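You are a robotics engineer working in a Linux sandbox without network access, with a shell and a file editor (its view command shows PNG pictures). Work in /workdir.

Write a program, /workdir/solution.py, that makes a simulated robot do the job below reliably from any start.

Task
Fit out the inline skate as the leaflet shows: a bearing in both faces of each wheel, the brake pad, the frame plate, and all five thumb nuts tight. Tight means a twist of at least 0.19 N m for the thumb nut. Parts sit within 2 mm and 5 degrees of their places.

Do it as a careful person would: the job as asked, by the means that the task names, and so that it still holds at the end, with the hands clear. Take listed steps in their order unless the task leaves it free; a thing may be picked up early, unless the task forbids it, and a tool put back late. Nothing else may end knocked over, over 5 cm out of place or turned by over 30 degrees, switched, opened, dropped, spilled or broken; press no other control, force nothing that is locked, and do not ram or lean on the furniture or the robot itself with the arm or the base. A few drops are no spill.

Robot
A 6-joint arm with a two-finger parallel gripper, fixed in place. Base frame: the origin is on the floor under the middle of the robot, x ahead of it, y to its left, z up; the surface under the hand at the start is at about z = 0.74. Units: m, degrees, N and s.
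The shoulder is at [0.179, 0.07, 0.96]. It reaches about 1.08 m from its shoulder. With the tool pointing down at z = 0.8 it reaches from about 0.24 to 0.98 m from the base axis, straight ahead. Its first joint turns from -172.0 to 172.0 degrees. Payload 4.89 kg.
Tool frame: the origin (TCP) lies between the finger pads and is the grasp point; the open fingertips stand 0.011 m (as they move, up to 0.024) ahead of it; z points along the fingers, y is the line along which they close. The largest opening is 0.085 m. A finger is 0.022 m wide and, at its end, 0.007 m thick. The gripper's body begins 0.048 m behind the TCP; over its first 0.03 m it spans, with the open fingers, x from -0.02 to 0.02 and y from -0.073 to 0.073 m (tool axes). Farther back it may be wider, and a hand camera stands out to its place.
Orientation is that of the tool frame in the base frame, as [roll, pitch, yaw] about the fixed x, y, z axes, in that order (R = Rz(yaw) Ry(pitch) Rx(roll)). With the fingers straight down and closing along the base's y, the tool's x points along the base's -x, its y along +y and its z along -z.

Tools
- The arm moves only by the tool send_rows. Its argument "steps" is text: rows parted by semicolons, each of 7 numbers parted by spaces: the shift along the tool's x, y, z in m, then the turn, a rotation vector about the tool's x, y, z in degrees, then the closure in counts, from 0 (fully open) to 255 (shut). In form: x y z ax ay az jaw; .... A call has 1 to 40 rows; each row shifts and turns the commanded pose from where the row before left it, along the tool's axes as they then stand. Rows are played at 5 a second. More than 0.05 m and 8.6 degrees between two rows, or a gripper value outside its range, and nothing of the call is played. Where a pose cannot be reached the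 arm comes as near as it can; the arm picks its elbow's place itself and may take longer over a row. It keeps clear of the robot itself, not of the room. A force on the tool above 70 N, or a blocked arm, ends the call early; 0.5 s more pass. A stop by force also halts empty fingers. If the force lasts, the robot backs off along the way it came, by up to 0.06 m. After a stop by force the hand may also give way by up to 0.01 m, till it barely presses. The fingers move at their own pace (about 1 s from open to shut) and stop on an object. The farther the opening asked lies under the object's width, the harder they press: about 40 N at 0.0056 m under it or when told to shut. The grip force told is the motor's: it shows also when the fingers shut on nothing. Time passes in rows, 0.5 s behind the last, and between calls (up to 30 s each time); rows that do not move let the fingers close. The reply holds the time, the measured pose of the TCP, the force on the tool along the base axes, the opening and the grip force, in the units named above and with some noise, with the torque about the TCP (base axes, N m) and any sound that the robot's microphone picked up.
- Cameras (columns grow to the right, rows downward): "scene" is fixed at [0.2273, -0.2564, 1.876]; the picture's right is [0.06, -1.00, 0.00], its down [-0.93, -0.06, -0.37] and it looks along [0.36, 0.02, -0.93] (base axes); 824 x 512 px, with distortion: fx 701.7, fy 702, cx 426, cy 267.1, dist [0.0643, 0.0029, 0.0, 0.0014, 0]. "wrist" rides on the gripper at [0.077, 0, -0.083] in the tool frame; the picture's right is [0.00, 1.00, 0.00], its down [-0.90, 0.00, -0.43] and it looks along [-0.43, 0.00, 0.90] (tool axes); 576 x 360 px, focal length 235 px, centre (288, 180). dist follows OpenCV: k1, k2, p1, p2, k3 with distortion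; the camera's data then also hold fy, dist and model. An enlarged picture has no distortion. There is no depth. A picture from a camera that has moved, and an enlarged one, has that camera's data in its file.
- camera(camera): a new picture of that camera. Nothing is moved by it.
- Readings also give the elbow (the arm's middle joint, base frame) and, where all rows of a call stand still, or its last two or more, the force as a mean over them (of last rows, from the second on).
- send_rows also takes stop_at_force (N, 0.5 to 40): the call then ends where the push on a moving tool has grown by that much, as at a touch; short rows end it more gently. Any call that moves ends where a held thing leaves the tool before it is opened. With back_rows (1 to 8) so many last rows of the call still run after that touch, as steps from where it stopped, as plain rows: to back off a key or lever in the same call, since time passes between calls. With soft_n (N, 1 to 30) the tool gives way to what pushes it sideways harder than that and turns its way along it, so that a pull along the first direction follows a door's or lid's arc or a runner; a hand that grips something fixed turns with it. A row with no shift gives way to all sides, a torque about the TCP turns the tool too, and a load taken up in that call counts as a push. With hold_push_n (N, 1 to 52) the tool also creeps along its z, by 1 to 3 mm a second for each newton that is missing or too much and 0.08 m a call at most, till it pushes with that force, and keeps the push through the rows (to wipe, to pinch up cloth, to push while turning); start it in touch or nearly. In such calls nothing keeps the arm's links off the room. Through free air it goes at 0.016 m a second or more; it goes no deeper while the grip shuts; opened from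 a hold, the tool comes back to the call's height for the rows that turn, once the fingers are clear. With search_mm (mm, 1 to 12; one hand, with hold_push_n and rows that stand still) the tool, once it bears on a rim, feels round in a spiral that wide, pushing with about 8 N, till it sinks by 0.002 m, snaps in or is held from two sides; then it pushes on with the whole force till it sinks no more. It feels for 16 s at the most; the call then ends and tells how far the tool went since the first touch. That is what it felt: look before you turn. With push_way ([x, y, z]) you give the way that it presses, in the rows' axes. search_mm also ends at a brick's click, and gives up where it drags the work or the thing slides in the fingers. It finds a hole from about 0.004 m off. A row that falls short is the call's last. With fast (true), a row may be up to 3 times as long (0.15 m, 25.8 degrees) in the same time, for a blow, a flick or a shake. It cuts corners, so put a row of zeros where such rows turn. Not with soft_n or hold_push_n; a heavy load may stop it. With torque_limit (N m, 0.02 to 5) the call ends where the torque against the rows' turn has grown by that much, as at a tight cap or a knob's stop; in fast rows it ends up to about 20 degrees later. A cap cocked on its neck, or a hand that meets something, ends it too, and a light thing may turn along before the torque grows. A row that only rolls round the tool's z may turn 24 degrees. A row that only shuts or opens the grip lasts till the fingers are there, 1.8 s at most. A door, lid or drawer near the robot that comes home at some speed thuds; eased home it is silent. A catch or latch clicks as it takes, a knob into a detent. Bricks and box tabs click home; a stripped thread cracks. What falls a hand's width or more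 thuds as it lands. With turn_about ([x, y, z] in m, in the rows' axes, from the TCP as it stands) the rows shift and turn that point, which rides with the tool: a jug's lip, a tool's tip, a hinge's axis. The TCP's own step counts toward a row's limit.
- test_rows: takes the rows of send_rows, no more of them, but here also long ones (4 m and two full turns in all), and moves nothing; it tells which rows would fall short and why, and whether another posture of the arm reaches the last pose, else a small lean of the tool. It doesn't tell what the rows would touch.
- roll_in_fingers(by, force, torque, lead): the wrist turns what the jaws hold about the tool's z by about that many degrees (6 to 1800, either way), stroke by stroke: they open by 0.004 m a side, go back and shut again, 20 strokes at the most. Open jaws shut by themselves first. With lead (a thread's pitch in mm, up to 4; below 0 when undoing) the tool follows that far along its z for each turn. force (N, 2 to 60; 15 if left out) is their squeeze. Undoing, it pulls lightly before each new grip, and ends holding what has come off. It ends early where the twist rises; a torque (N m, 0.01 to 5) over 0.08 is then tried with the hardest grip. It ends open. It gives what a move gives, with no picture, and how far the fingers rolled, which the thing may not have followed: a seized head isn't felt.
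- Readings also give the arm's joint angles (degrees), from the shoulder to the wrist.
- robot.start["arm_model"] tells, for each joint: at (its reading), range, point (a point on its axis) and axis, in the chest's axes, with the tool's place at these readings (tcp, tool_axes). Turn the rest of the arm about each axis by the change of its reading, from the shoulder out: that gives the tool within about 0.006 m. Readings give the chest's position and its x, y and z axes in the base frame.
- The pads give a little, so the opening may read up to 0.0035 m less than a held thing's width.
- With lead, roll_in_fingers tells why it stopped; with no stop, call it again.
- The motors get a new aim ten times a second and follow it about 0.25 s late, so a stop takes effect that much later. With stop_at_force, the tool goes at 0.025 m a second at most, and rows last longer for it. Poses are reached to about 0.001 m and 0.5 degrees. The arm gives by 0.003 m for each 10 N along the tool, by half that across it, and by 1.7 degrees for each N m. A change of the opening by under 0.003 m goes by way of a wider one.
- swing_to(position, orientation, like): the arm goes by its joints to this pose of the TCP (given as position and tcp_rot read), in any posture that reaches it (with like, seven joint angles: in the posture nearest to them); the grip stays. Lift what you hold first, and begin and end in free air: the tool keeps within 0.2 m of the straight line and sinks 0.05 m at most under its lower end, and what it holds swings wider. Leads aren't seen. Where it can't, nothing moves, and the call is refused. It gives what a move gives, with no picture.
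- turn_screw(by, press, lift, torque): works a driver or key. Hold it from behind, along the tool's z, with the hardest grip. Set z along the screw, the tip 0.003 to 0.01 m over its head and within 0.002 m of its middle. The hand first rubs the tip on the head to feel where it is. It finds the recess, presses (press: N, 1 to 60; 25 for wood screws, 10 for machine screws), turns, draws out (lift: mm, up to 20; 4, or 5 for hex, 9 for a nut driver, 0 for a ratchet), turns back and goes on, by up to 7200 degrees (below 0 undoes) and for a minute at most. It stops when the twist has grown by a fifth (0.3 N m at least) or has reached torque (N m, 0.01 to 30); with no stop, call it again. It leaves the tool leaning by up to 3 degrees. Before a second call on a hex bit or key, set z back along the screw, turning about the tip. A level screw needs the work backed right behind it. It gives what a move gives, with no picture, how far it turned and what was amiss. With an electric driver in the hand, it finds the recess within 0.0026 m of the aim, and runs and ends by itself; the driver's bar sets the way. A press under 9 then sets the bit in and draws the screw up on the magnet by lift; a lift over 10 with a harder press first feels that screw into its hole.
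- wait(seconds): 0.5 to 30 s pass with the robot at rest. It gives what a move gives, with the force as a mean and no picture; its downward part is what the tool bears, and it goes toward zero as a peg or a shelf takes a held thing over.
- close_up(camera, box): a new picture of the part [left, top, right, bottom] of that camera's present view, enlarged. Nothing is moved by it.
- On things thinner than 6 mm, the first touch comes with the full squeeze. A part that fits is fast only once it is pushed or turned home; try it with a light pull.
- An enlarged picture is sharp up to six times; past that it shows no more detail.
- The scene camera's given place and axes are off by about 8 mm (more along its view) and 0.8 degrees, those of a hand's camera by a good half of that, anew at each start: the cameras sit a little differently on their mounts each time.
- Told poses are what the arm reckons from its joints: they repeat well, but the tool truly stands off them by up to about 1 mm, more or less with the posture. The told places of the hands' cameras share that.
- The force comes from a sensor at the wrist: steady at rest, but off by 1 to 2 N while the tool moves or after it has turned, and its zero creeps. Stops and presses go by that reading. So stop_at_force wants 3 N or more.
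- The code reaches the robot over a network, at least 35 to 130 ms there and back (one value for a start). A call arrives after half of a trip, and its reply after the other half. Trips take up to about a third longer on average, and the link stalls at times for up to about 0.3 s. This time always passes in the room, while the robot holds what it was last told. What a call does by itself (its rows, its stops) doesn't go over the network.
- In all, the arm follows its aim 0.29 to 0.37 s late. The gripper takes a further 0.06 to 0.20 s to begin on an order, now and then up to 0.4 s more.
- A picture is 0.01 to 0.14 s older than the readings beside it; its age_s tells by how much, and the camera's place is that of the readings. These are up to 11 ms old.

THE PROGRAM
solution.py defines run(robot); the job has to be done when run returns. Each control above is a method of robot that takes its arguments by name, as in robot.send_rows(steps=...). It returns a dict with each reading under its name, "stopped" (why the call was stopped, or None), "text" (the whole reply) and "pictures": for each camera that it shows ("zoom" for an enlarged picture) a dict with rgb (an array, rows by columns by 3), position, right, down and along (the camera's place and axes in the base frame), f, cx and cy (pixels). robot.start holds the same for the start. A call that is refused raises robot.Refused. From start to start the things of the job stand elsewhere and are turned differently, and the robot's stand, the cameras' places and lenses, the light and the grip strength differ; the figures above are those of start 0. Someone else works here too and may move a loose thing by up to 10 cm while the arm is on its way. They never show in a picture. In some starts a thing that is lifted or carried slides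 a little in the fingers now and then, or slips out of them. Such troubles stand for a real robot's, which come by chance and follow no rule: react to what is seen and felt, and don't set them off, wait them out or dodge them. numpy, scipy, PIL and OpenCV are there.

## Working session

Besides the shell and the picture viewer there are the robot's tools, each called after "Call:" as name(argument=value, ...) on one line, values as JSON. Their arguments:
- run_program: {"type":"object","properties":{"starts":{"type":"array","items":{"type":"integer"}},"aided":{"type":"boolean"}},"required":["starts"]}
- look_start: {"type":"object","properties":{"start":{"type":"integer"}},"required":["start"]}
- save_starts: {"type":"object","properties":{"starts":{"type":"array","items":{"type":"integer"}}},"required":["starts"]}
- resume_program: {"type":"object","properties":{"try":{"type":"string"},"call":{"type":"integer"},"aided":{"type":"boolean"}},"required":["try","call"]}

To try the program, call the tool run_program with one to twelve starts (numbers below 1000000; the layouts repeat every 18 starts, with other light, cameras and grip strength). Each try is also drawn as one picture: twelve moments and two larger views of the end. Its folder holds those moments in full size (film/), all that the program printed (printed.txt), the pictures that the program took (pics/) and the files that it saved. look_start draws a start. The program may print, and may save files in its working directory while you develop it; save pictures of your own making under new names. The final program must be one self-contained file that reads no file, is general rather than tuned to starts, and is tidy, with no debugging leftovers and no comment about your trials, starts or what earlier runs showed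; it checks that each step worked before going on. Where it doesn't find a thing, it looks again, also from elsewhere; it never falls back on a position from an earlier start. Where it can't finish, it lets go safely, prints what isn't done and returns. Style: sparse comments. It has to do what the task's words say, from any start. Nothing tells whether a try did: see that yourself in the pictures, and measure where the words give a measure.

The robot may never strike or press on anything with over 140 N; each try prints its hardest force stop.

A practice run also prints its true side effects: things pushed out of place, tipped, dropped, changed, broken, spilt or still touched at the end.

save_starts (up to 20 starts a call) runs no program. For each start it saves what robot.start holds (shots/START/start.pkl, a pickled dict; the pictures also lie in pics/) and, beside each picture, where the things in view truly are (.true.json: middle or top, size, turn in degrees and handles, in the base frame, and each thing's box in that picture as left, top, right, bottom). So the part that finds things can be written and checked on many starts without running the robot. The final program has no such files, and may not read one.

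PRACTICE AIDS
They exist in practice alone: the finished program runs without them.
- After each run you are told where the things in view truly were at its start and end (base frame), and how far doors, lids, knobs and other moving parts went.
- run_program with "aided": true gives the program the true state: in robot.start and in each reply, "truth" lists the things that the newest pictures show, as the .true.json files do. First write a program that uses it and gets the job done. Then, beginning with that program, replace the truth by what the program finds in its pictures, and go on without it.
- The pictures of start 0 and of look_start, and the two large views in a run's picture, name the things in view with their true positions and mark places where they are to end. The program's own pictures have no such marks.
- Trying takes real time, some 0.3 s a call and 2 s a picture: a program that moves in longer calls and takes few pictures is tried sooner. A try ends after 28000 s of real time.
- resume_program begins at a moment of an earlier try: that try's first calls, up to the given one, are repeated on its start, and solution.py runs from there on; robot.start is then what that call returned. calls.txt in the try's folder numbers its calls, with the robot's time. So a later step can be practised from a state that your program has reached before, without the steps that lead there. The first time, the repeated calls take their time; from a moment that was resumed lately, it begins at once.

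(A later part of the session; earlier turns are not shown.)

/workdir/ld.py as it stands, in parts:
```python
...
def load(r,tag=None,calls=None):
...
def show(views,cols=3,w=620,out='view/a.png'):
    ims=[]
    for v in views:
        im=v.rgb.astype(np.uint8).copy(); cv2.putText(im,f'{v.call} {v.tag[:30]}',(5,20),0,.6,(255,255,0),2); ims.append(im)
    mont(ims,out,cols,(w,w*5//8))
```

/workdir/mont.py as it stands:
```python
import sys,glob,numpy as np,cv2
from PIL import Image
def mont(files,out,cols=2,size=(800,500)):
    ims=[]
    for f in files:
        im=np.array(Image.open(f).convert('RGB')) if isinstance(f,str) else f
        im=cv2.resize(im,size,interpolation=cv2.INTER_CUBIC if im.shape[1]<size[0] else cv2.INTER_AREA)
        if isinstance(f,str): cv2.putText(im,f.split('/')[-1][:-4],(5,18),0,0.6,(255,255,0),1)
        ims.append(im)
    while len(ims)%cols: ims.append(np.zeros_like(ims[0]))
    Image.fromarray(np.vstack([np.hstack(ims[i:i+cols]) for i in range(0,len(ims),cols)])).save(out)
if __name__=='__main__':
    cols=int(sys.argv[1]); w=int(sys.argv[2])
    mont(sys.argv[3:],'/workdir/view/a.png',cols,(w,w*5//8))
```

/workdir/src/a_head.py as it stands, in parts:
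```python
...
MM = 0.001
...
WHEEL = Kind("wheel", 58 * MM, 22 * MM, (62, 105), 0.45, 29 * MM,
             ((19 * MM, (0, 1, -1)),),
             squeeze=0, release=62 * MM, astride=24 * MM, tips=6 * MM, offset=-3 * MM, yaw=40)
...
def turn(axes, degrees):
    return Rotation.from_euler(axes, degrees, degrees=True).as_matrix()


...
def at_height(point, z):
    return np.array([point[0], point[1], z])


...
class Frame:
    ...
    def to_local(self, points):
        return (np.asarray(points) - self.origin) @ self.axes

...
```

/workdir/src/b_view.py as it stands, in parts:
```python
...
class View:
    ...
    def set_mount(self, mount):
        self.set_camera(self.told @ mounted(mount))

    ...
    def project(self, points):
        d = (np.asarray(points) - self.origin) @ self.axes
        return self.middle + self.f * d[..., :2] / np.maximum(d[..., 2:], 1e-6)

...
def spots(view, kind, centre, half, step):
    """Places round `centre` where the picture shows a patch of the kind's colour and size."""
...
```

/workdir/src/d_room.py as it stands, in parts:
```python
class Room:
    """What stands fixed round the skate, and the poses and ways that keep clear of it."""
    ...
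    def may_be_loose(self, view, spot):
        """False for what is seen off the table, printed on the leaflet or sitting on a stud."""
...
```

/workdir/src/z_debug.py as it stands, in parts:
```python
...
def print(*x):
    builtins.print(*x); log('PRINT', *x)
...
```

```bash
cd /workdir && cat src/e_job.py src/z_debug.py; cat ld.py sh.py lg.sh build.py
```

```text
@dataclass
class Held:
    width: float
    grip: Frame     # the part's frame, counted in the tool's
    source: Frame   # where it lay
    kind: Kind = None

    def tool_for(self, place):
        return place @ self.grip.inverse()


def grasp_pose(kind, place, yaw, lean):
    """Tool pose that grips a round part whose underside is at `place`."""
    axes = down(yaw, lean)
    outward = -axes[:, 0] * (1 if lean >= 0 else -1)
    if lean:
        slope = np.radians(abs(lean))
        overlap = min(FINGER_HALF_WIDTH * np.cos(slope), 3.5 * MM / np.tan(slope))
        corner = place + 1.5 * MM * UP - overlap * at_height(outward, 0) / np.cos(slope)
        tips = corner + FINGER_HALF_WIDTH * outward
    else:
        tips = place + kind.tips * UP + kind.offset * outward
    return Frame(tips - fingertip_length(kind.width) * axes[:, 2], axes)


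def clutter_round(view, centre):
    points = grid(centre, 0.08, 2 * MM)
    return points[ndimage.binary_opening(warm(view.sample(points)))]


class Job:
    def __init__(self, robot):
        self.arm = Arm(robot)
        self.room = None
        self.overview = []
        self.loose = {kind: [] for kind in KINDS}
        self.held = None

    # Moving

    def check_grip(self):
        if self.held and not self.arm.holds(self.held.width):
            self.held = None
            raise Slipped("it slipped out of the fingers")

    def travel(self, goal):
        arm = self.arm
        for _ in range(3):
            arm.move(*self.room.route(arm.aim, goal, self.held is not None), step=0.03 if self.held else 0.045)
            if arm.reply["stopped"]:
                arm.move(arm.aim)
            elif arm.misses(goal) > 2.5 * MM:
                arm.move(goal)
            self.check_grip()
            if arm.misses(goal) < 5 * MM:
                return
        raise Trouble("the arm is blocked")

    def let_go(self, opening, distance):
        self.arm.grip(opening)
        self.held = None
        self.arm.back_off(distance)

    # Getting to know the bench

    def find_skate(self):
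        arm = self.arm
        arm.set_opening(0)
        arm.move(arm.aim.shifted(max(TABLE + 0.41 - arm.aim.origin[2], 0) * UP))
        for radius in (0.58, 0.48):
            for yaw in (-20, -45, 5, 30, -70):
                arm.move(viewpoint(at_height(FIRST_AXIS + radius * heading(yaw), TABLE), yaw, 0.52, lean=-15))
                skate = skate_in(arm.look())
                if skate:
                    return skate
        raise Trouble("the skate was not found")

    def survey(self, height=0.5, rows=(0.0,), count=5):
        """Pictures of the whole table from above."""
        room, views = self.room, []
        self.arm.set_opening(0)
        for y in rows:
            for x in np.linspace(-0.4, 0.4, count):
                self.travel(room.in_clear(viewpoint(room.skate.to_base([x, y, 0]), room.facing, height, lean=-8)))
                views.append(self.arm.look())
        return views

    def sightings(self, views, kind):
        """Places where the pictures show loose parts of this kind, the most often seen first."""
        groups = []
        for view in views:
            centre = at_height(view.origin, self.room.table + kind.height + PEG_TOP * (kind is BEARING))
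            height = view.origin[2] - centre[2]
            for spot in spots(view, kind, centre, 1.1 * height, height / 280):
                if self.room.may_be_loose(view, spot):
                    near = [group for group in groups if flat_distance(group[0], spot) < 0.4 * kind.width + 0.012]
                    near[0].append(spot) if near else groups.append([spot])
        groups.sort(key=lambda group: (-min(len(group), 2), flat_distance(group[0], FIRST_AXIS)))
        return [np.median(group, 0) for group in groups]

    def read_overview(self, leaflet_view):
        for view in (leaflet_view, *self.overview):
            view.set_mount(self.arm.mount)
        self.room.measure_leaflet(leaflet_view)
        self.room.measure_bare_table(self.overview)
        self.loose = {kind: self.sightings(self.overview, kind) for kind in KINDS}
        #D [log("loose", k.name, np.array([self.room.skate.to_local(p)[:2] for p in self.loose[k]]).T / MM) for k in KINDS]; log("bare", len(self.room.bare))

    def bare_spots(self, near):
        """Free places on the table, the nearest first."""
        points = self.room.bare
        for kind in KINDS:
            for place in self.loose[kind]:
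                points = points[flat_distance(points, place) > 0.05 + kind.width / 2]
        if not len(points):
            raise Trouble("there is no free place on the table")
        return points[np.argsort(flat_distance(points, near))]

    def touch_table(self):
        arm, room = self.arm, self.room
        arm.set_opening(0)
        for spot in self.bare_spots(room.skate.origin)[::15][:4]:
            pose = Frame(spot + fingertip_length(0) * UP, down(room.facing))
            self.travel(pose.shifted(0.045 * UP))
            arm.feel(pose.shifted(6 * MM * UP)) or arm.feel(pose.shifted(-6 * MM * UP), force=5, step=MM)
            rise = arm.pose.origin[2] - pose.origin[2]
            #D log("table", rise / MM)
            arm.back_off(0.045)
            if abs(rise) < 5 * MM:
                room.skate = room.skate.shifted(rise * UP)
                return
        raise Trouble("the table was not felt")

    def calibrate(self):
        """Finds how the wrist camera sits on its mount, from the rack of bearings."""
        arm, room = self.arm, self.room
        for rise in (0, 0.02, 0.04):
            bearings = self.loose[BEARING]
            if len(bearings) >= 4:
                rack = at_height(np.median(bearings, 0), room.table + PEG_TOP + BEARING.height)
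                arm.set_opening(MAX_OPENING)
                views = []
                for yaw, height, slant in ((-90, 0.28, 20), (0, 0.28, 5), (90, 0.28, 20),
                                           (90, 0.14, 25), (0, 0.14, 25), (-90, 0.14, 25)):
                    self.travel(room.in_clear(viewpoint(rack, room.facing + yaw, height + rise, slant)))
                    views.append(arm.look(rack, height / 0.14))
                mount = fit_mount(views, rack[2])
                if mount is not None:
                    arm.mount = mount
                    return
            self.loose[BEARING] = self.sightings(self.survey(0.4), BEARING)
        raise Trouble("the bearings were not found")

    def measure_studs(self):
        """Refines the skate's frame from the collars of the studs, each seen from straight above."""
        arm, room = self.arm, self.room
        for height in (0.19, 0.22, 0.17):
            seen, shift = {}, np.zeros(3)
            for i, stud in enumerate(STUDS):
                nominal = room.skate.to_base(stud + COLLAR_TOP * UP)
                for _ in range(3):
                    self.travel(viewpoint(nominal + shift, room.facing, height).shifted(-self.camera_error()))
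                    view = arm.look(nominal + shift, 4)
                    centre, _ = match_circle(view, nominal + shift, COLLAR_EDGES, 6 * MM if seen else 0.018)
                    circle = fit_circle(view, centre, COLLAR_EDGES)
                    shift = (circle.centre if circle else centre) - nominal
                    #D log("stud", i, circle, shift / MM, flat_distance(nominal + shift, view.origin) / MM)
                    if circle and flat_distance(circle.centre, view.origin) < 4 * MM:
                        seen[i] = circle.centre
                        break
            if len(seen) >= 4:
                skate, misfit = fit_level_frame(STUDS[list(seen)], list(seen.values()), room.table)
                #D log("skate", skate.origin / MM, skate.yaw, misfit / MM)
                if misfit < 0.7 * MM:
                    room.skate = skate
                    return
        raise Trouble("the studs were not found")

    def camera_error(self):
        return down(self.room.facing) @ CAMERA_AXES @ self.arm.mount[:3]

    def learn_bench(self):
        room = self.room = Room(self.find_skate())
        self.travel(viewpoint(room.skate.to_base([-0.15, -0.1, 0]), room.facing, 0.5, lean=30))
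        leaflet_view = self.arm.look()
        room.measure_leaflet(leaflet_view)
        self.overview = self.survey()
        room.skate = skate_in(self.overview[2]) or room.skate
        self.read_overview(leaflet_view)
        self.touch_table()
        self.calibrate()
        for view in self.overview:
            view.set_mount(self.arm.mount)
        skate = skate_in(self.overview[2]) or room.skate
        room.skate = Frame(at_height(skate.origin, room.table), skate.axes)
        self.measure_studs()
        self.read_overview(leaflet_view)

    # Finding and taking round parts

    def measure(self, kind, guess, levels, zoom):
        """The underside of the part whose top is seen at `guess`, standing on one of `levels`."""
        view = self.arm.look(guess, zoom)
        tops = self.room.table + kind.height + np.array(levels)
        circle = find_circle(view, [view.in_line(guess, z) for z in tops], kind.edges, 8 * MM)
        #D log("   measure", kind.name, circle and (circle.centre / MM, round(circle.scale, 4), round(circle.spread / MM, 3), by_size(view, circle)[2] / MM - self.room.table / MM - kind.height / MM))
        if circle is None:
            return None
        top = tops[abs(tops - by_size(view, circle)[2]).argmin()]
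        if abs(top - by_size(view, circle)[2]) > 0.06 * (view.origin[2] - top):
            return None
        return view.in_line(circle.centre, top) - kind.height * UP

    def locate(self, kind):
        """Looks closely at the next loose part of this kind; its place and a picture of its surroundings."""
        arm, room = self.arm, self.room
        for search in (None, {}, dict(height=0.34, rows=(-0.06, 0.13), count=7)):
            if search is not None:
                self.loose[kind] = self.sightings(self.survey(**search), kind)
            arm.set_opening(kind.width + 0.016)
            for _ in range(len(self.loose[kind]) + 3):
                if not self.loose[kind]:
                    break
                guess = self.loose[kind].pop(0)
                self.travel(room.vantage(guess, 0.22, azimuth(guess)))
                view = arm.look()
                seen = self.sightings([view], kind)
                spot = min(seen + [guess + 0.03 * heading(0)], key=lambda place: flat_distance(place, guess))
                place = self.measure(kind, spot if flat_distance(spot, guess) < 0.029 else guess, LEVELS, 4)
                if place is not None and room.may_be_loose(view, place + kind.height * UP):
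                    self.loose[kind] = [p for p in self.loose[kind] if flat_distance(p, place) > 0.7 * kind.width]
                    return place, view
                self.note_strays(kind, [p for p in seen if 0.029 < flat_distance(p, guess) < 0.15])
        raise Trouble(f"no {kind.name} was found")

    def note_strays(self, kind, places):
        """Puts those of the places that are new first in line; True if there were any."""
        known = self.loose[kind]
        strays = [place for place in places if all(flat_distance(place, other) > 0.015 for other in known)]
        #D log("strays", kind.name, [self.room.skate.to_local(p) / MM for p in strays])
        self.loose[kind] = strays + known
        return bool(strays)

    def look_for_stray(self, kind):
        """After a part got away: looks under the hand, then over the whole table."""
        self.arm.set_opening(MAX_OPENING)
        below = at_height(self.arm.pose.origin, self.room.table)
        self.travel(self.room.vantage(below, 0.32, azimuth(below)))
        if not self.note_strays(kind, self.sightings([self.arm.look()], kind)):
            self.note_strays(kind, self.sightings(self.survey(0.4), kind))

    def plan_grasp(self, kind, place, view, swing):
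        room = self.room
        raised = place[2] - room.table > 5 * MM
        on_peg = abs(place[2] - room.table - PEG_TOP) < MM
        lift = 0 if on_peg else max(1.5 * MM - kind.tips, 0)
        clutter = ()
        if not raised:
            clutter = clutter_round(view, place + 8 * MM * UP)
            own = [view.in_line(place + z * UP, place[2] + 8 * MM) for z in np.linspace(0, kind.height, 5)]
            clutter = clutter[flat_distance(clutter[:, None], own).min(1) > kind.width / 2 + 3 * MM]

        def pose_of(yaw, lean, place=place):
            return grasp_pose(kind, place + (0 if lean else lift) * UP, yaw, lean)

        def cost_of(yaw, lean):
            if lean:
                return (6 + 0.15 * abs(lean) + 2 * (lean < 0)) * MM
            return 0.02 * MM * abs(wrap(yaw - room.facing - kind.yaw - swing))

        options = [(room.facing + yaw, 0) for yaw in range(-180, 180, 5)]
        if stretch(pose_of(0, 0)) > EASY_STRETCH:
            options += [(azimuth(place) + yaw + 180 * (lean < 0), lean)
                        for yaw in range(-40, 41, 5) for lean in range(-51, 40, 3) if abs(lean) > 5]
        yaw, lean = room.best(options, pose_of, cost_of, kind.width + 0.016, clutter)
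        return lambda place: pose_of(yaw, lean, place), yaw

    def pick(self, kind):
        arm = self.arm
        for swing in (0, 0, 60, -60, 90, 0):
            place, view = self.locate(kind)
            pose_at, yaw = self.plan_grasp(kind, place, view, swing)
            pose, hover = pose_at(place), max(kind.height + 0.026, 0.04)
            self.travel(within_reach(pose.shifted(-hover * pose.axes[:, 2])))
            seen = self.measure(kind, place + kind.height * UP, [place[2] - self.room.table], 3)
            #D log("   at hover", kind.name, place / MM, None if seen is None else (seen - place) / MM, truth_near(kind.name, place))
            if seen is not None and flat_distance(seen, place) < 6 * MM:
                pose = pose_at(seen)
                arm.move(within_reach(pose.shifted(-(hover - 0.012) * pose.axes[:, 2])))
                arm.feel(pose)
                if arm.misses(pose) < 4 * MM:
                    arm.grip(kind.squeeze)
                    if arm.holds(kind.width):
                        source = Frame(seen, turn("z", yaw))
                        self.held = Held(kind.width, Frame(arm.pose.origin, pose.axes).inverse() @ source, source, kind)
                        self.held.grip.origin[1] = 0
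                        #D log("   held", self.held.grip.origin / MM)
                        arm.move(within_reach(arm.aim.shifted(0.035 * UP)), step=0.01)
                        self.check_grip()
                        return
                self.let_go(kind.width + 0.016, hover)
            self.loose[kind].insert(0, place + kind.height * UP)
        raise Trouble(f"the {kind.name} could not be gripped")

    def set_down(self):
        """Puts the held round part on a free place of the table, first in line to be taken again."""
        arm, held = self.arm, self.held

        def pose_of(spot):
< truncated lines 310-423 >
...4 * MM)
            arm.settle_at(pose.shifted(0.016 * UP))
            tight = False
            if not arm.feel(pose):
                for _ in range(4):
                    tight = arm.roll(1800)
                    if tight or arm.pose.origin[2] < pose.origin[2] - rise - 2 * MM:
                        break
            arm.back_off(0.03)
            if tight and abs(self.feel_top(STUDS[seat.stud], seat.top, 0, 5)) < 1.5 * MM:
                return True
        raise Trouble(f"{seat.name} does not run down tight")

    def fit(self, seat):
        #D log("=====", seat.name, STATE["calls"], self.arm.reply["time_s"])
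        finish = self.screw_down if seat.kind is NUT else self.press_home
        for _ in range(8):
            try:
                self.pick(seat.kind)
                if not self.slide_on(seat):
                    self.set_down()
                    continue
                if seat.kind is NUT:
                    self.arm.back_off(0.025)
            except Slipped:
                #D log("SLIPPED")
                self.arm.back_off(0.03)
                if flat_distance(self.room.skate.to_local(self.arm.pose.origin), STUDS[seat.stud]) > 0.015:
                    self.look_for_stray(seat.kind)
                    continue
            if finish(seat):
                self.room.fitted |= seat.kind is WHEEL
                return
            self.look_for_stray(seat.kind)
        raise Trouble(f"{seat.name} does not go on")

    # The frame plate

    def loose_plates(self, view, z):
        return [plate for plate in plates_in(view, z)
                if self.room.on_table(plate.origin) and flat_distance(plate.origin, self.room.skate.origin) > 0.04]

    def locate_plate(self, guess):
        arm, room = self.arm, self.room
        z = room.table + REST_TOP + PLATE_THICKNESS
        for height in (None, 0.5, 0.42):
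            views = self.overview if height is None else self.survey(height)
            bars = [bar.origin for view in views for bar in red_bars(view, z)
                    if room.on_table(bar.origin) and flat_distance(bar.origin, room.skate.origin) > 0.07]
            arm.set_opening(PLATE_WIDTH + 0.02)
            for middle in ([guess] if guess is not None and height is None else []) + bars[:1]:
                for _ in range(2):
                    self.travel(room.vantage(middle, 0.42, azimuth(middle)))
                    view = arm.look()
                    plates = self.loose_plates(view, z)
                    #D log("plates", plates, truth_near("plate", middle))
                    if plates:
                        return plates[0], view
                    middle = middle - 0.07 * heading(azimuth(middle))
        raise Trouble("the frame plate was not found")

    def pick_plate(self, guess):
        arm, room = self.arm, self.room
        opening = PLATE_WIDTH + 0.018

        def pose_of(along, flip, lean):
            axes = down(plate.yaw + flip, lean)
            tips = plate.to_base([along, PLATE_MIDDLE, -PLATE_THICKNESS - 3 * MM])
            tips[2] = max(tips[2], room.table + 1.5 * MM + FINGER_HALF_WIDTH * abs(np.sin(np.radians(lean))))
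            return Frame(tips - fingertip_length(PLATE_WIDTH) * axes[:, 2], axes)

        def cost_of(along, flip, lean):
            return 0.2 * abs(along - 8 * MM) + (flip / 30 + 0.5 * abs(lean)) * MM

        for _ in range(4):
            plate, view = self.locate_plate(guess)
            guess = plate.origin
            clutter = clutter_round(view, plate.origin - 6 * MM * UP)
            clutter = clutter[abs(plate.to_local(clutter)[:, 1] - PLATE_MIDDLE) > PLATE_WIDTH / 2 + 5 * MM]
            options = [(along * MM, flip, lean) for along in range(-16, 25, 4) for flip in (0, 180)
                       for lean in range(-21, 22, 3)]
            choice = room.best(options, pose_of, cost_of, opening, clutter, enough=6 * MM)
            pose = pose_of(*choice)
            arm.set_opening(opening)
            self.travel(within_reach(pose.shifted(-0.045 * pose.axes[:, 2])))
            seen = fit_plate(arm.look(plate.origin - 5 * MM * plate.axes[:, 0], 1.4), plate)
            if seen is None:
                continue
            rest = min((0, REST_TOP), key=lambda level: abs(room.table + level + PLATE_THICKNESS - seen.origin[2]))
            if abs(room.table + rest + PLATE_THICKNESS - seen.origin[2]) < 3 * MM and abs(seen.axes[2, 0]) < 0.03:
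                seen = Frame(at_height(seen.origin, room.table + rest + PLATE_THICKNESS), turn("z", seen.yaw))
            plate, pose = seen, None
            pose = pose_of(*choice)
            arm.move(within_reach(pose.shifted(-0.03 * pose.axes[:, 2])))
            arm.feel(pose)
            if arm.misses(pose) < 4 * MM:
                arm.grip(0)
                if arm.holds(PLATE_WIDTH):
                    self.held = Held(PLATE_WIDTH, arm.pose.inverse() @ plate, plate)
                    #D log("   held plate", self.held.grip.origin / MM, Rotation.from_matrix(self.held.grip.axes).as_euler("xyz", degrees=True))
                    arm.move(within_reach(arm.aim.shifted(0.035 * UP)), step=0.008)
                    self.check_grip()
                    return
            self.let_go(opening, 0.045)
        raise Trouble("the frame plate could not be gripped")

    def check_plate_hold(self):
        """Measures where the plate sits in the fingers; False if it needs a new grip."""
        arm, held = self.arm, self.held
        expected = arm.pose @ held.grip
        seen = fit_plate(arm.look(expected.origin + 0.02 * arm.pose.axes[:, 0], 1.15), expected)
        if seen is None:
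            return False
        held.grip = arm.pose.inverse() @ seen
        tips = held.grip.to_local([0, 0, fingertip_length(PLATE_WIDTH)])
        #D log("   plate in hand", held.grip.origin / MM, Rotation.from_matrix(held.grip.axes).as_euler("xyz", degrees=True), tips / MM, truth_near("plate", seen.origin))
        return tips[2] > -PLATE_THICKNESS - 5 * MM

    def lay_plate(self):
        """Hangs the plate on the studs' tips, its far edge raised so that the finger clears the sole."""
        arm, held, room = self.arm, self.held, self.room

        def pose_at(height, roll, x=0, y=0):
            underside = room.skate @ Frame(np.array([x * MM, y * MM, height]), turn("x", roll))
            return held.tool_for(underside.shifted(PLATE_THICKNESS * underside.axes[:, 2]))

        self.travel(pose_at(0.13, 0))
        if not self.check_plate_hold():
            return False
        arm.move(pose_at(0.115, PLATE_ROLL), pose_at(STUD_TIP + 0.012, PLATE_ROLL), step=0.01)
        for x, y in ((0, 0), (0, 1.2), (0, -1.2), (1.3, 0), (-1.3, 0)):
            self.check_grip()
            if not self.check_plate_hold():
                return False
            arm.settle_at(pose_at(STUD_TIP + 4 * MM, PLATE_ROLL, x, y))
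            arm.feel(pose_at(STUD_TIP - 6 * MM, PLATE_ROLL, x, y), force=5, step=MM)
            underside = room.skate.to_local((arm.pose @ held.grip).to_base(-PLATE_THICKNESS * UP))
            #D log("   plate on studs", x, y, underside / MM, truth_near("plate", arm.pose.origin))
            if underside[2] < STUD_TIP - 0.5 * MM:
                self.let_go(PLATE_WIDTH + 6 * MM, 0.04)
                return True
            arm.move(pose_at(STUD_TIP + 0.01, PLATE_ROLL), step=0.005)
        return False

    def put_plate_back(self):
        pose = self.held.tool_for(self.held.source)
        self.travel(within_reach(pose.shifted(0.04 * UP)))
        self.arm.feel(pose.shifted(-4 * MM * UP), step=2 * MM)
        self.let_go(PLATE_WIDTH + 0.016, 0.05)

    def press_plate(self):
        """Presses along the row of holes till the plate lies on the wheels all along."""
        for force in (8, 15, 25):
            rises = [self.feel_top(np.array([x, 2 * MM, 0]), PLATE_TOP, 0, force) for x in (-0.0285, -0.0905, 0.093)]
            if min(rises) < -3 * MM:
                return False
            if max(rises) < 1.5 * MM:
                return True
        return False

    def fit_frame_plate(self):
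        #D log("===== plate", STATE["calls"], self.arm.reply["time_s"])
        guess = None
        for _ in range(5):
            try:
                self.pick_plate(guess)
                guess = self.held.source.origin
                if not self.lay_plate():
                    self.put_plate_back()
                    continue
            except Slipped:
                #D log("SLIPPED")
                self.arm.back_off(0.04)
                guess = at_height(self.arm.pose.origin, self.room.table)
                continue
            if self.press_plate():
                return
        raise Trouble("the frame plate does not go on")

    # The whole job

    def withdraw(self):
        """Puts down what is held and leaves the hand well above the table."""
        arm = self.arm
        try:
            if self.held:
                self.set_down() if self.held.kind else self.put_plate_back()
        except Trouble:
            arm.feel(arm.aim.shifted(-0.2 * UP), step=2 * MM)
            self.let_go(arm.opening + 0.01, 0.05)
        if self.room:
            raised = self.room.raised(arm.aim)
            arm.move(raised, within_reach(self.room.in_lane(raised).shifted(0.1 * UP)))


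def run(robot):
    job = Job(robot)
    steps = [(seat.name, job.fit, [seat]) for seat in UNDER_PLATE]
    steps += [("frame plate", job.fit_frame_plate, [])]
    steps += [(seat.name, job.fit, [seat]) for seat in OVER_PLATE]
    undone = [name for name, _, _ in steps]
    try:
        job.learn_bench()
        for name, step, arguments in steps:
            step(*arguments)
            undone.remove(name)
    except (Trouble, robot.Refused) as trouble:
        print(f"Stopped: {trouble}.")
    job.withdraw()
    print("Not done: " + ", ".join(undone) + "." if undone else "The skate is fitted out.")


import pickle, builtins, sys, traceback
np.set_printoptions(precision=2, suppress=True, linewidth=220)
_log = open('log.txt', 'w')
SHOTS = []
STATE = {}
def log(*x):
    builtins.print(*[round(v, 3) if isinstance(v, float) else v for v in x], file=_log); _log.flush()
def print(*x):
    builtins.print(*x); log('PRINT', *x)
def extra(reply):
    skip = ('time_s','position','tcp_rot','wrist_force','moment','opening','gripper_force','joint angles','elbow','chest position','chest axes',"joints allow a turn about the tool's z of", 'mean force', 'truth')
    return [l.replace("the commanded pose now lies on the row's line, as far along as the tool got", '').replace('the force on the tool changed by as much as was asked', 'force')[:170] for l in reply['text'].split('\n') if l.split(':')[0] not in skip and l.strip()]
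def caller():
    return '/'.join(f.name for f in traceback.extract_stack()[::-1] if f.filename == caller.__code__.co_filename and f.name not in ('trace', 'caller', 'play', 'look', '_look', 'run', 'move', 'feel', 'arrive', '_run'))[:46]
def trace(arm, rows, limits):
    r = arm.reply
    log('      ', STATE['calls'], r['time_s'], caller(), len(rows), limits or '', np.array(r['position']) * 1000, 'yaw %.0f' % wrap(arm.pose.yaw + 180), 'lag %.1f' % (arm.misses(arm.aim) * 1000), 'F', r['wrist_force'], 'op', r['opening'], r['gripper_force'], extra(r) or '')
_plain_look = Arm.look
def _look(self, target=None, zoom=1.0):
    v = _plain_look(self, target, zoom)
    SHOTS.append(dict(tag=caller(), call=STATE['calls'], p=self.pose.origin, R=self.pose.axes, target=target, mount=self.mount, opening=self.opening, told=v.told.origin))
    return v
Arm.look = _look
def truth_near(name, place):
    T = [t for t in STATE.get('truth', []) if name in t['name'] and 'board' not in t['name']]
    if not T: return ''
    t = min(T, key=lambda t: flat_distance(t['centre'], place))
    return t['centre'], t['yaw'], t.get('tilt'), t['foot_top_z']
class Counting:
    def __init__(s, robot): s.r = robot; s.start = robot.start; s.Refused = robot.Refused; STATE['calls'] = 0
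    def __getattr__(s, name):
        def call(**k):
            reply = getattr(s.r, name)(**k); STATE['calls'] += 1
            if 'truth' in reply: STATE['truth'] = reply['truth']
            return reply
        return call
_run = run
def run(robot):
    try: _run(Counting(robot))
    except Exception: log(traceback.format_exc()); raise
    finally: pickle.dump(SHOTS, open('shots.pkl', 'wb'))
import pickle,sys,glob,json,os,re,numpy as np,warnings
from PIL import Image
def log(*a): print(*a)
for f in ('a_head','b_view','c_arm','d_room'):
    if os.path.exists(f'/workdir/src/{f}.py'): exec(open(f'/workdir/src/{f}.py').read().replace('#D ','' if os.environ.get('D') else '#D '))
from mont import mont
np.set_printoptions(precision=2,suppress=True,linewidth=200)
def load_old(r,tag=None,mount=np.zeros(6)):
    out=[]
    for s in pickle.load(open(f'/workdir/runs/{r}/shots.pkl','rb')):
        if tag is None or s[0] in tag.split(','):
            v=View(s[1],mount); v.tag,v.p,v.R,v.target=s[0],s[2],s[3],s[4]; out.append(v)
    return out
def pic(f,mount=np.zeros(6)):
    d=json.load(open(f[:-4]+'.json')); d['rgb']=np.array(Image.open(f).convert('RGB')); return View(d,mount)
def load(r,tag=None,calls=None):
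    out=[]; S=pickle.load(open(f'/workdir/runs/{r}/shots.pkl','rb'))
    files=sorted([f for f in glob.glob(f'/workdir/runs/{r}/pics/*.png') if 'scene' not in f],key=lambda f:int(re.search(r'(\d+)_\w+.png',f).group(1)))
    k=0
    for s in S:
        while k<len(files) and not np.allclose(json.load(open(files[k][:-4]+'.json'))['position'],s['told'],atol=1e-5): k+=1
        if k>=len(files): break
        if (tag is None or re.search(tag,s['tag'])) and (calls is None or calls[0]<=s['call']<=calls[1]):
            v=pic(files[k],s['mount']); v.__dict__.update({q:s[q] for q in s if q!='told'}); v.file=files[k]; out.append(v)
        k+=1
    return out
def show(views,cols=3,w=620,out='view/a.png'):
    ims=[]
    for v in views:
        im=v.rgb.astype(np.uint8).copy(); cv2.putText(im,f'{v.call} {v.tag[:30]}',(5,20),0,.6,(255,255,0),2); ims.append(im)
    mont(ims,out,cols,(w,w*5//8))
# sh.py COLS WIDTH RUN TAGREGEX [first last]
from ld import *
a=sys.argv
V=[v for r in a[3].split(',') for v in load(r,a[4],(int(a[5]),int(a[6])) if len(a)>5 else None)]
print(len(V)); show(V,int(a[1]),int(a[2]))
#!/bin/bash
# lg.sh RUN [from-regex] : condensed log
sed -E 's/np\.float64\(([-0-9.e]*[0-9])\)/\1/g; s/([0-9]\.[0-9]{3})[0-9]+/\1/g; s/array\(//g; s/\]\)/]/g; s/  +/ /g' runs/$1/log.txt
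import sys,re
# build.py debug|final [main file...]
mode=sys.argv[1]; mains=sys.argv[2:] or ['d_room','e_job']
parts=[open(f'/workdir/src/{n}.py').read().strip('\n') for n in ['a_head','b_view','c_arm',*mains]]
text='\n\n\n'.join(parts)+'\n'
if mode=='debug': text=re.sub(r'#D ','',text)+open('/workdir/src/z_debug.py').read()
else: text=re.sub(r'(?m)^ *#D .*\n','',text)
open('/workdir/solution.py','w').write(text); compile(text,'solution.py','exec'); print(len(text.split('\n')),'lines')
```

```bash
cd /workdir && sed -n 304,430p src/e_job.py; ls runs; ls runs/018_start14; cat runs/018_start14/printed.txt
```

```text
    def set_down(self):
        """Puts the held round part on a free place of the table, first in line to be taken again."""
        arm, held = self.arm, self.held

        def pose_of(spot):
            yaw = held.source.yaw + azimuth(spot) - azimuth(held.source.origin)
            return held.tool_for(Frame(at_height(spot, self.room.table), turn("z", yaw)))

        spots_left = self.bare_spots(arm.pose.origin)
        for _ in range(4):
            spot, = self.room.best([(s,) for s in spots_left[:150:3]], pose_of,
                                   lambda s: 0.03 * flat_distance(s, arm.pose.origin), held.width + 0.01, enough=0.025)
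            pose = pose_of(spot)
            self.travel(pose.shifted(0.04 * UP))
            arm.feel(pose.shifted(0.01 * UP), force=5) or arm.feel(pose.shifted(-8 * MM * UP), force=5, step=1.5 * MM)
            self.check_grip()
            #D log("   set down", spot / MM, (arm.pose.origin - pose.origin) / MM)
            spots_left = spots_left[flat_distance(spots_left, spot) > 0.06]
            if arm.pose.origin[2] < pose.origin[2] + 9 * MM or not len(spots_left):
                break
        self.let_go(held.width + 0.012, 0.05)
        self.loose[held.kind].insert(0, at_height(spot, self.room.table + held.kind.height))

    # Fitting round parts

    def check_hold(self):
        """Measures where the held round part sits in the fingers; False if it needs a new grip."""
        arm, held = self.arm, self.held
        kind = held.kind
        top = (arm.pose @ held.grip).to_base(kind.height * UP)
        view = arm.look(top, 2.6)
        guesses = [view.in_line(top, top[2] + z * MM) for z in (-5, 0, 5)]
        circle = find_circle(view, guesses, kind.edges, 7 * MM, oval=True)
        #D log("   in hand", kind.name, circle and ((view.in_line(circle.centre, top[2]) - top) @ arm.pose.axes / MM, (by_size(view, circle) - top) @ arm.pose.axes / MM, round(circle.squash, 3), round(circle.spread / MM, 3)))
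        if circle is None:
            return False
        slide = view.in_line(circle.centre, top[2]) - top
        if np.linalg.norm(slide) > 2 * MM or abs(by_size(view, circle)[2] - top[2]) > 4 * MM or abs(circle.squash) > 0.06:
            return False
        held.grip = held.grip.shifted(slide @ arm.pose.axes)
        return True

    def slide_on(self, seat):
        """Brings the held part down over its stud and lets it go; False if it is still held."""
        arm, held, room, kind = self.arm, self.held, self.room, seat.kind
        stud, axes = room.skate.to_base(STUDS[seat.stud]), turn("z", room.facing + kind.yaw)

        def pose_at(height, x=0, y=0):
            return held.tool_for(Frame(stud + height * UP + axes @ [x * MM, y * MM, 0], axes))

        if abs(pose_at(0).axes[2, 2]) < np.cos(np.radians(3)):
            return False
        self.travel(pose_at(STUD_TIP + 0.012))
        overhang = held.grip.origin[2] - fingertip_length(kind.width)
        lowest = max(seat.top - kind.height + 3 * MM, seat.floor + 1.5 * MM - overhang)
        for x, y in ((0, 0), (1.3, 0), (-1.3, 0), (0, 1.3), (0, -1.3)):
            if not self.check_hold():
                return False
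            arm.settle_at(pose_at(STUD_TIP + 3 * MM, x, y))
            if not arm.feel(pose_at(STUD_TIP - 7 * MM, x, y), force=5, step=1.5 * MM):
                arm.feel(pose_at(lowest, x, y), force=5, step=3 * MM)
            depth = STUD_TIP - room.skate.to_local((arm.pose @ held.grip).origin)[2]
            #D log("   on stud", seat.name, x, y, "depth %.1f" % (depth / MM), room.skate.to_local((arm.pose @ held.grip).origin - stud + room.skate.origin) / MM)
            if depth > 2 * MM:
                self.let_go(kind.release, 0 if kind is NUT else depth + 0.012)
                return True
            arm.move(pose_at(STUD_TIP + 8 * MM), step=0.005)
            self.check_grip()
        return False

    def feel_top(self, local, top, opening, force, swing=0):
        """Presses with the fingertips at a place on the skate; how far above `top` they stop."""
        arm, room = self.arm, self.room
        pose = Frame(room.skate.to_base(local) + (top + fingertip_length(opening)) * UP, down(room.facing + swing))
        above = pose.shifted((max(STUD_TIP - top, 0.012) + 0.012) * UP)
        arm.set_opening(opening)
        if flat_distance(arm.pose.origin, above.origin) > 0.07:
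            self.travel(above)
        arm.move(above)
        if abs(arm.opening - opening) > 2 * MM:
            arm.grip(opening)
        if not arm.feel(pose.shifted(4 * MM * UP), force=force):
            arm.feel(pose.shifted(-5 * MM * UP), force=force, step=1.5 * MM)
        rise = arm.pose.origin[2] - pose.origin[2]
        #D log("   feel top", local / MM, "rise %.1f" % (rise / MM))
        arm.move(above, step=0.015)
        return rise

    def press_home(self, seat):
        """Presses the part down; False if it is not on its stud."""
        arm, room = self.arm, self.room
        for force, swing in ((6, 0), (12, 60), (20, -60), (25, 0)):
            rise = self.feel_top(STUDS[seat.stud], seat.top, seat.kind.astride, force, swing)
            if rise < 1.5 * MM:
                break
        else:
            raise Trouble(f"{seat.name} does not go home")
        if seat.top > seat.floor:
            return rise > -2.5 * MM
        place = room.skate.to_base(STUDS[seat.stud] + seat.top * UP)
        for height in (0.17, 0.21):
            self.travel(viewpoint(place, room.facing, height).shifted(-self.camera_error()))
            view = arm.look(place, 4)
            circle = find_circle(view, [place], seat.kind.edges, MM)
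            #D log("   seen home", circle and ((by_size(view, circle) - place) / MM, circle.spread / MM))
            if circle and abs(circle.scale - 1) < 0.04:
                return True
        return False

    def screw_down(self, seat):
        """Runs the nut on this stud down till it is tight; False if there is none."""
        arm, room = self.arm, self.room
        for _ in range(3):
            rise = self.feel_top(STUDS[seat.stud], seat.top, 0, 5)
            if rise < -1.5 * MM:
                return False
            tips = seat.top + rise - NUT.height + 3.5 * MM
            pose = Frame(room.skate.to_base(STUDS[seat.stud] + (tips + fingertip_length(0)) * UP), down(room.facing))
            arm.grip(NUT.release + 4 * MM)
            arm.settle_at(pose.shifted(0.016 * UP))
            tight = False
            if not arm.feel(pose):
                for _ in range(4):
                    tight = arm.roll(1800)
                    if tight or arm.pose.origin[2] < pose.origin[2] - rise - 2 * MM:
                        break
002_start1
003_start0
004_start14
005_start14
006_start14
007_start14
008_start14
009_start14
010_start14
011_start14
012_start14
012_start2
013_start14
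014_start0
014_start1
014_start2
014_start3
014_start4
014_start5
014_start6
014_start7
014_start8
015_start10
015_start11
015_start12
015_start13
015_start14
015_start15
015_start16
015_start17
015_start9
016_start17
016_start4
016_start8
017_start14
018_start14
calls.txt
film
film.png
log.txt
pics
printed.txt
shots.pkl
solution.py
The skate is fitted out.
```

```bash
cd /workdir && ./lg.sh 018_start14 | grep -v -E '^ [0-9]+ [0-9.]+ ' | cut -c1-230 | head -150
```

```text
leaflet (-0.359, 0.068) 406 [0.74 0.94]
leaflet (-0.357, 0.070) 406 [0.74 0.94]
loose bearing [[-267.01 -322.34 -322.72 -267.53 -268.83 -324.16 -265.99 -324.79]
 [ -62.17 -62.37 48.01 103.53 -6.48 -6.71 47.61 103.74]]
loose wheel [[ -81.15 -430.72 -455.17]
 [ -86.54 -92.69 67.16]]
loose brake pad [[311.99]
 [-29.71]]
loose thumb nut [[ 313.04 453.15 501.24 290.62 412.98]
 [-102.4 -78.87 -25.27 241.7 129.08]]
bare 148
table -1.003
mount 46 8 [ 0.23 4.49 -4.04] [ 0.52 -0.3 0.42] [0.08 0.22 0.46]
stud 0 Circle(centre=[ 0.65, -0.04, 0.79], scale=0.996, squash=0.0, spread=1.415e-05) [-0.08 0.92 0. ] 1.303
stud 1 Circle(centre=[ 0.65, -0.1 , 0.79], scale=0.997, squash=0.0, spread=1.762e-05) [-0.09 1.11 0. ] 0.319
stud 2 Circle(centre=[ 0.65, -0.16, 0.79], scale=0.997, squash=0.0, spread=1.933e-05) [0.02 0.96 0. ] 0.602
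stud 3 Circle(centre=[ 0.65, -0.22, 0.79], scale=0.998, squash=0.0, spread=1.915e-05) [-0.06 0.99 0. ] 0.795
stud 4 Circle(centre=[ 0.66, -0.28, 0.79], scale=0.997, squash=0.0, spread=1.611e-05) [0.07 1.02 0. ] 1.286
skate [ 649.58 -158.3 739. ] -89.969 0.114
leaflet (-0.353, 0.074) 410 [0.74 0.94]
loose bearing [[-267.05 -323.19 -266.88 -322.76 -266.57 -323.15 -266.6 -323.07]
 [ -63.76 -63.31 -7.67 48.5 104.21 -7.77 48.57 103.61]]
loose wheel [[ -81.79 -433.53 -455.31]
 [ -88.4 -93.21 68.21]]
loose brake pad [[314.91]
 [-33.2 ]]
loose thumb nut [[ 315.32 456.3 507.14 425.19 297.05]
 [-106.81 -83.32 -29.81 126.41 240.4 ]]
bare 148
===== lower bearing 1 42 66.5
 best [0 6 0] worth 23.8 clear 90.6 stretch 0.510 roll 13
 measure bearing ([586.41, 109.81, 763. ], 1.005, 0.022, 18.262)
 best [0.03 0. ] worth 12.0 clear 55.2 stretch 0.426 roll 2
 measure bearing ([586.66, 109.88, 763. ], 1.007, 0.036, 18.092)
 at hover bearing [586.41 109.81 756. ] [0.25 0.07 0. ] ([0.587, 0.11, 0.76], -90.0, 0, [0.757, 0.764]
 held [-0.05 0. 20.18]
 in hand bearing ([-1.13, 0.5 , 0. ], [ 0.11, 0.49, -1.65], 0.009, 0.086)
 on stud lower bearing 1 0 0 depth 36.6 [-0.08 -0.51 50.9 ]
 feel top [-121.5 0. 0. ] rise 0.9
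===== lower bearing 2 62 103.1
 best [0 6 0] worth 23.8 clear 143.8 stretch 0.524 roll 12
 measure bearing ([586.62, 165.76, 763. ], 1.006, 0.027, 18.433)
 best [0.03 0. ] worth 12.0 clear 55.2 stretch 0.441 roll -4
 measure bearing ([586.9 , 166.01, 763. ], 1.01, 0.035, 18.389)
 at hover bearing [586.62 165.76 756. ] [0.28 0.24 0. ] ([0.587, 0.166, 0.76], -90.0, 0, [0.757, 0.764]
 held [ 0.13 0. 20.11]
 in hand bearing ([-0.24, 0.25, -0. ], [ 0.75, 0.24, -1.34], 0.006, 0.09)
 on stud lower bearing 2 0 0 depth 36.7 [ 0.37 0.28 50.8 ]
 feel top [-59.5 0. 0. ] rise 0.6
===== lower bearing 3 85 142.1
 best [0 6 0] worth 23.8 clear 81.8 stretch 0.563 roll 12
 measure bearing ([642.41, 109.87, 763. ], 1.006, 0.025, 18.333)
 best [0.03 0. ] worth 12.0 clear 50.6 stretch 0.482 roll 2
 measure bearing ([642.83, 109.81, 763. ], 1.008, 0.036, 18.243)
 at hover bearing [642.41 109.87 756. ] [ 0.42 -0.05 0. ] ([0.643, 0.11, 0.76], -90.0, 0, [0.757, 0.764]
 held [ 0.7 0. 20.32]
 in hand bearing ([-0.06, 0.41, 0. ], [ 0.87, 0.41, -1.27], 0.012, 0.074)
 on stud lower bearing 3 0 0 depth 37.3 [ 0.33 0.17 50.2 ]
 feel top [2.5 0. 0. ] rise 0.8
===== lower bearing 4 107 180.4
 best [0 6 0] worth 23.8 clear 130.2 stretch 0.628 roll 10
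 measure bearing ([698.5 , 166.19, 763. ], 1.004, 0.024, 17.964)
 best [0.03 0. ] worth 12.0 clear 55.2 stretch 0.550 roll -3
 measure bearing ([698.84, 165.71, 763. ], 1.008, 0.035, 18.145)
 at hover bearing [698.5 166.19 756. ] [ 0.34 -0.48 0. ] ([0.699, 0.166, 0.76], -90.0, 0, [0.757, 0.764]
 held [-0.11 0. 19.41]
 in hand bearing ([-0.7 , 0.41, 0. ], [ 0.43, 0.41, -1.51], 0.013, 0.07)
 on stud lower bearing 4 0 0 depth 35.5 [-0.01 -1. 52. ]
 feel top [64.5 0. 0. ] rise 0.6
===== wheel 1 131 223.8
 best [0 6 0] worth 23.8 clear 63.4 stretch 0.481 roll 13
 measure wheel ([559.63, -76.22, 761. ], 1.006, 0.027, 1.513)
 best [40.03 0. ] worth 12.0 clear 20.6 stretch 0.389 roll 64
 measure wheel ([559.69, -75.8 , 761. ], 1.010, 0.025, 1.403)
 at hover wheel [559.63 -76.22 739. ] [0.06 0.41 0. ] ([0.56, -0.076, 0.751], 169.0, 0, [0.74, 0.762]
 held [-3.35 0. 25.22]
 in hand wheel ([-0.35, 0.64, 0. ], [ 0.81, 0.64, -1.34], 0.002, 0.047)
 on stud wheel 1 0 0 depth 38.2 [ 0.22 0.1 49.31]
 feel top [-121.5 0. 0. ] rise 0.3
===== wheel 2 152 259.6
 best [0 6 0] worth 23.8 clear 133.2 stretch 0.539 roll 12
 measure wheel ([554.34, 279. , 761. ], 1.006, 0.027, 1.550)
 best [40.03 0. ] worth 12.0 clear 16.0 stretch 0.452 roll 24
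 measure wheel ([554.78, 279.4 , 761. ], 1.010, 0.028, 1.383)
 at hover wheel [554.34 279. 739. ] [0.45 0.4 0. ] ([0.555, 0.279, 0.751], -31.0, 0, [0.74, 0.762]
 held [-3.25 0. 24.61]
 in hand wheel ([-0.66, 0.52, 0. ], [ 0.51, 0.52, -1.36], -0.002, 0.069)
 on stud wheel 2 0 0 depth 35.0 [ 0.18 -0.01 52.48]
 feel top [-59.5 0. 0. ] rise 0.3
===== wheel 3 175 301.7
 best [0 6 0] worth 23.8 clear 44.4 stretch 0.689 roll 10
 measure wheel ([719.51, 299.97, 761. ], 1.005, 0.024, 1.201)
 best [40.03 0. ] worth 12.0 clear 42.6 stretch 0.612 roll 26
 measure wheel ([719.68, 300.02, 761. ], 1.008, 0.027, 1.146)
 at hover wheel [719.51 299.97 739. ] [0.17 0.05 0. ] ([0.72, 0.3, 0.751], 47.0, 0, [0.74, 0.762]
 held [-3.13 0. 24.71]
 in hand wheel ([-0.1 , 0.27, -0. ], [ 0.74, 0.27, -0.98], -0.005, 0.163)
 on stud wheel 3 0 0 depth 38.3 [-0.32 -0.51 49.21]
 feel top [2.5 0. 0. ] rise 0.2
===== wheel 4 195 340.5
 best [ 0 10 0] worth 23.0 clear 46.4 stretch 0.798 roll 8
 measure wheel ([855.53, 307.33, 761. ], 1.004, 0.027, 1.071)
 best [40.03 0. ] worth 12.0 clear 42.6 stretch 0.742 roll 28
 measure wheel ([855.46, 307.52, 761. ], 1.005, 0.024, 0.811)
 at hover wheel [855.53 307.33 739. ] [-0.07 0.19 0. ] ([0.856, 0.307, 0.751], 64.0, 0, [0.74, 0.762]
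 held [-3.07 0. 24.88]
 in hand wheel ([-0.4 , 0.66, -0. ], [ 0.49, 0.66, -1.03], 0.008, 0.051)
 on stud wheel 4 0 0 depth 36.1 [-0.51 -0.07 51.4 ]
 feel top [64.5 0. 0. ] rise 0.4
===== upper bearing 1 258 437.8
 best [0 6 0] worth 23.8 clear 80.3 stretch 0.670 roll 10
 measure bearing ([754.34, 109.68, 763. ], 1.004, 0.032, 17.995)
 best [0.03 0. ] worth 12.0 clear 34.9 stretch 0.594 roll 2
 measure bearing ([754.53, 109.75, 763. ], 1.006, 0.041, 17.964)
 at hover bearing [754.34 109.68 756. ] [0.19 0.07 0. ] ([0.755, 0.11, 0.76], -90.0, 0, [0.757, 0.764]
 held [ 0.43 0. 19.98]
 in hand bearing ([-0.34, 0.56, 0. ], [ 0.53, 0.55, -1.18], 0.001, 0.093)
 on stud upper bearing 1 0 0 depth 12.7 [ 0.07 0.26 74.8 ]
 feel top [-121.5 0. 0. ] rise 0.6
 seen home ([-0.06, -0.4 , 1.21], 0.022)
===== upper bearing 2 280 473.1
 best [0 6 0] worth 23.8 clear 136.3 stretch 0.575 roll 11
 measure bearing ([642.26, 165.93, 763. ], 1.004, 0.027, 18.052)
 best [0.03 0. ] worth 12.0 clear 55.2 stretch 0.495 roll -4
 measure bearing ([642.96, 165.84, 763. ], 1.007, 0.027, 18.030)
 at hover bearing [642.26 165.93 756. ] [ 0.69 -0.1 0. ] ([0.643, 0.166, 0.76], -90.0, 0, [0.757, 0.764]
 held [-0.1 0. 20.48]
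 in hand bearing ([-0.85, 0.02, -0. ], [ 0.32, 0.02, -1.59], 0.011, 0.106)
 on stud upper bearing 2 0 0 depth 13.7 [ 0.56 0.37 73.8 ]
 feel top [-59.5 0. 0. ] rise 0.7
 seen home ([ 0.23, -0.04, 1.27], 0.030)
===== upper bearing 3 305 511.2
 best [0 6 0] worth 23.8 clear 80.9 stretch 0.617 roll 11
 measure bearing ([698.35, 109.94, 763. ], 1.004, 0.032, 17.950)
 best [0.03 0. ] worth 12.0 clear 35.2 stretch 0.538 roll 2
 measure bearing ([698.66, 109.81, 763. ], 1.008, 0.034, 18.195)
 at hover bearing [698.35 109.94 756. ] [ 0.31 -0.12 0. ] ([0.699, 0.11, 0.76], -90.0, 0, [0.757, 0.764]
 held [ 0.6 0. 19.28]
 in hand bearing ([-0.37, 0.45, 0. ], [ 0.38, 0.44, -1.01], 0.014, 0.083)
 on stud upper bearing 3 0 0 depth 12.6 [ 0.16 0.18 74.9 ]
 feel top [2.5 0. 0. ] rise 0.8
 seen home ([0.13, 0.01, 1.28], 0.032)
===== upper bearing 4 330 550.7
 best [0 6 0] worth 23.8 clear 81.5 stretch 0.680 roll 10
 measure bearing ([754.34, 165.83, 763. ], 1.005, 0.026, 18.123)
 best [0.03 0. ] worth 12.0 clear 55.2 stretch 0.605 roll -3
 measure bearing ([754.71, 165.63, 763. ], 1.007, 0.036, 17.989)
 at hover bearing [754.34 165.83 756. ] [ 0.36 -0.2 0. ] ([0.755, 0.166, 0.76], -90.0, 0, [0.757, 0.764]
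 held [ 0.15 0. 20.78]
 in hand bearing ([-0.14, 0.39, 0. ], [ 0.86, 0.39, -1.35], 0.006, 0.101)
```

```bash
cd /workdir && cat > t16.py <<'EOF'
from ld import *
V=load('018_start14','survey',(0,30))
print([(v.call,v.tag) for v in V])
mount=np.r_[np.array([0.23,4.49,-4.04])*MM,np.radians([0.52,-0.3,0.42])]
room=Room(Frame(np.array([649.58,-158.3,739.])*MM,turn('z',-89.969))); room.leaflet=(-0.353,0.074)
for v in V:
    v.set_mount(mount)
    kind=WHEEL
    centre=at_height(v.origin,room.table+kind.height); h=v.origin[2]-centre[2]
    print(v.call, room.skate.to_local(v.origin)/MM)
    for s in spots(v,kind,centre,1.1*h,h/280):
        print('   ',room.skate.to_local(s)/MM, room.may_be_loose(v,s))
    print('  px of wheel', v.project(np.array([.8555,.3073,.761])))
show(V,2,700)
EOF
python3 t16.py
```

```text
[(7, 'survey/learn_bench'), (9, 'survey/learn_bench'), (11, 'survey/learn_bench'), (13, 'survey/learn_bench'), (15, 'survey/learn_bench')]
7 [-400.64    3.43  504.89]
    [-435.73  -93.67   22.  ] True
    [-455.29   68.23   22.  ] True
  px of wheel [319.14 204.72]
9 [-200.33    4.18  506.11]
    [-431.25  -92.78   22.  ] True
    [-83.8  -88.53  22.  ] True
  px of wheel [409.52 201.53]
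11 [ -1.13   3.97 506.21]
    [-79.75 -88.35  22.  ] True
  px of wheel [499.67 201.01]
13 [199.57   3.5  506.39]
  px of wheel [590.01 202.23]
15 [333.94 -74.22 504.72]
  px of wheel [635.3  230.86]
```

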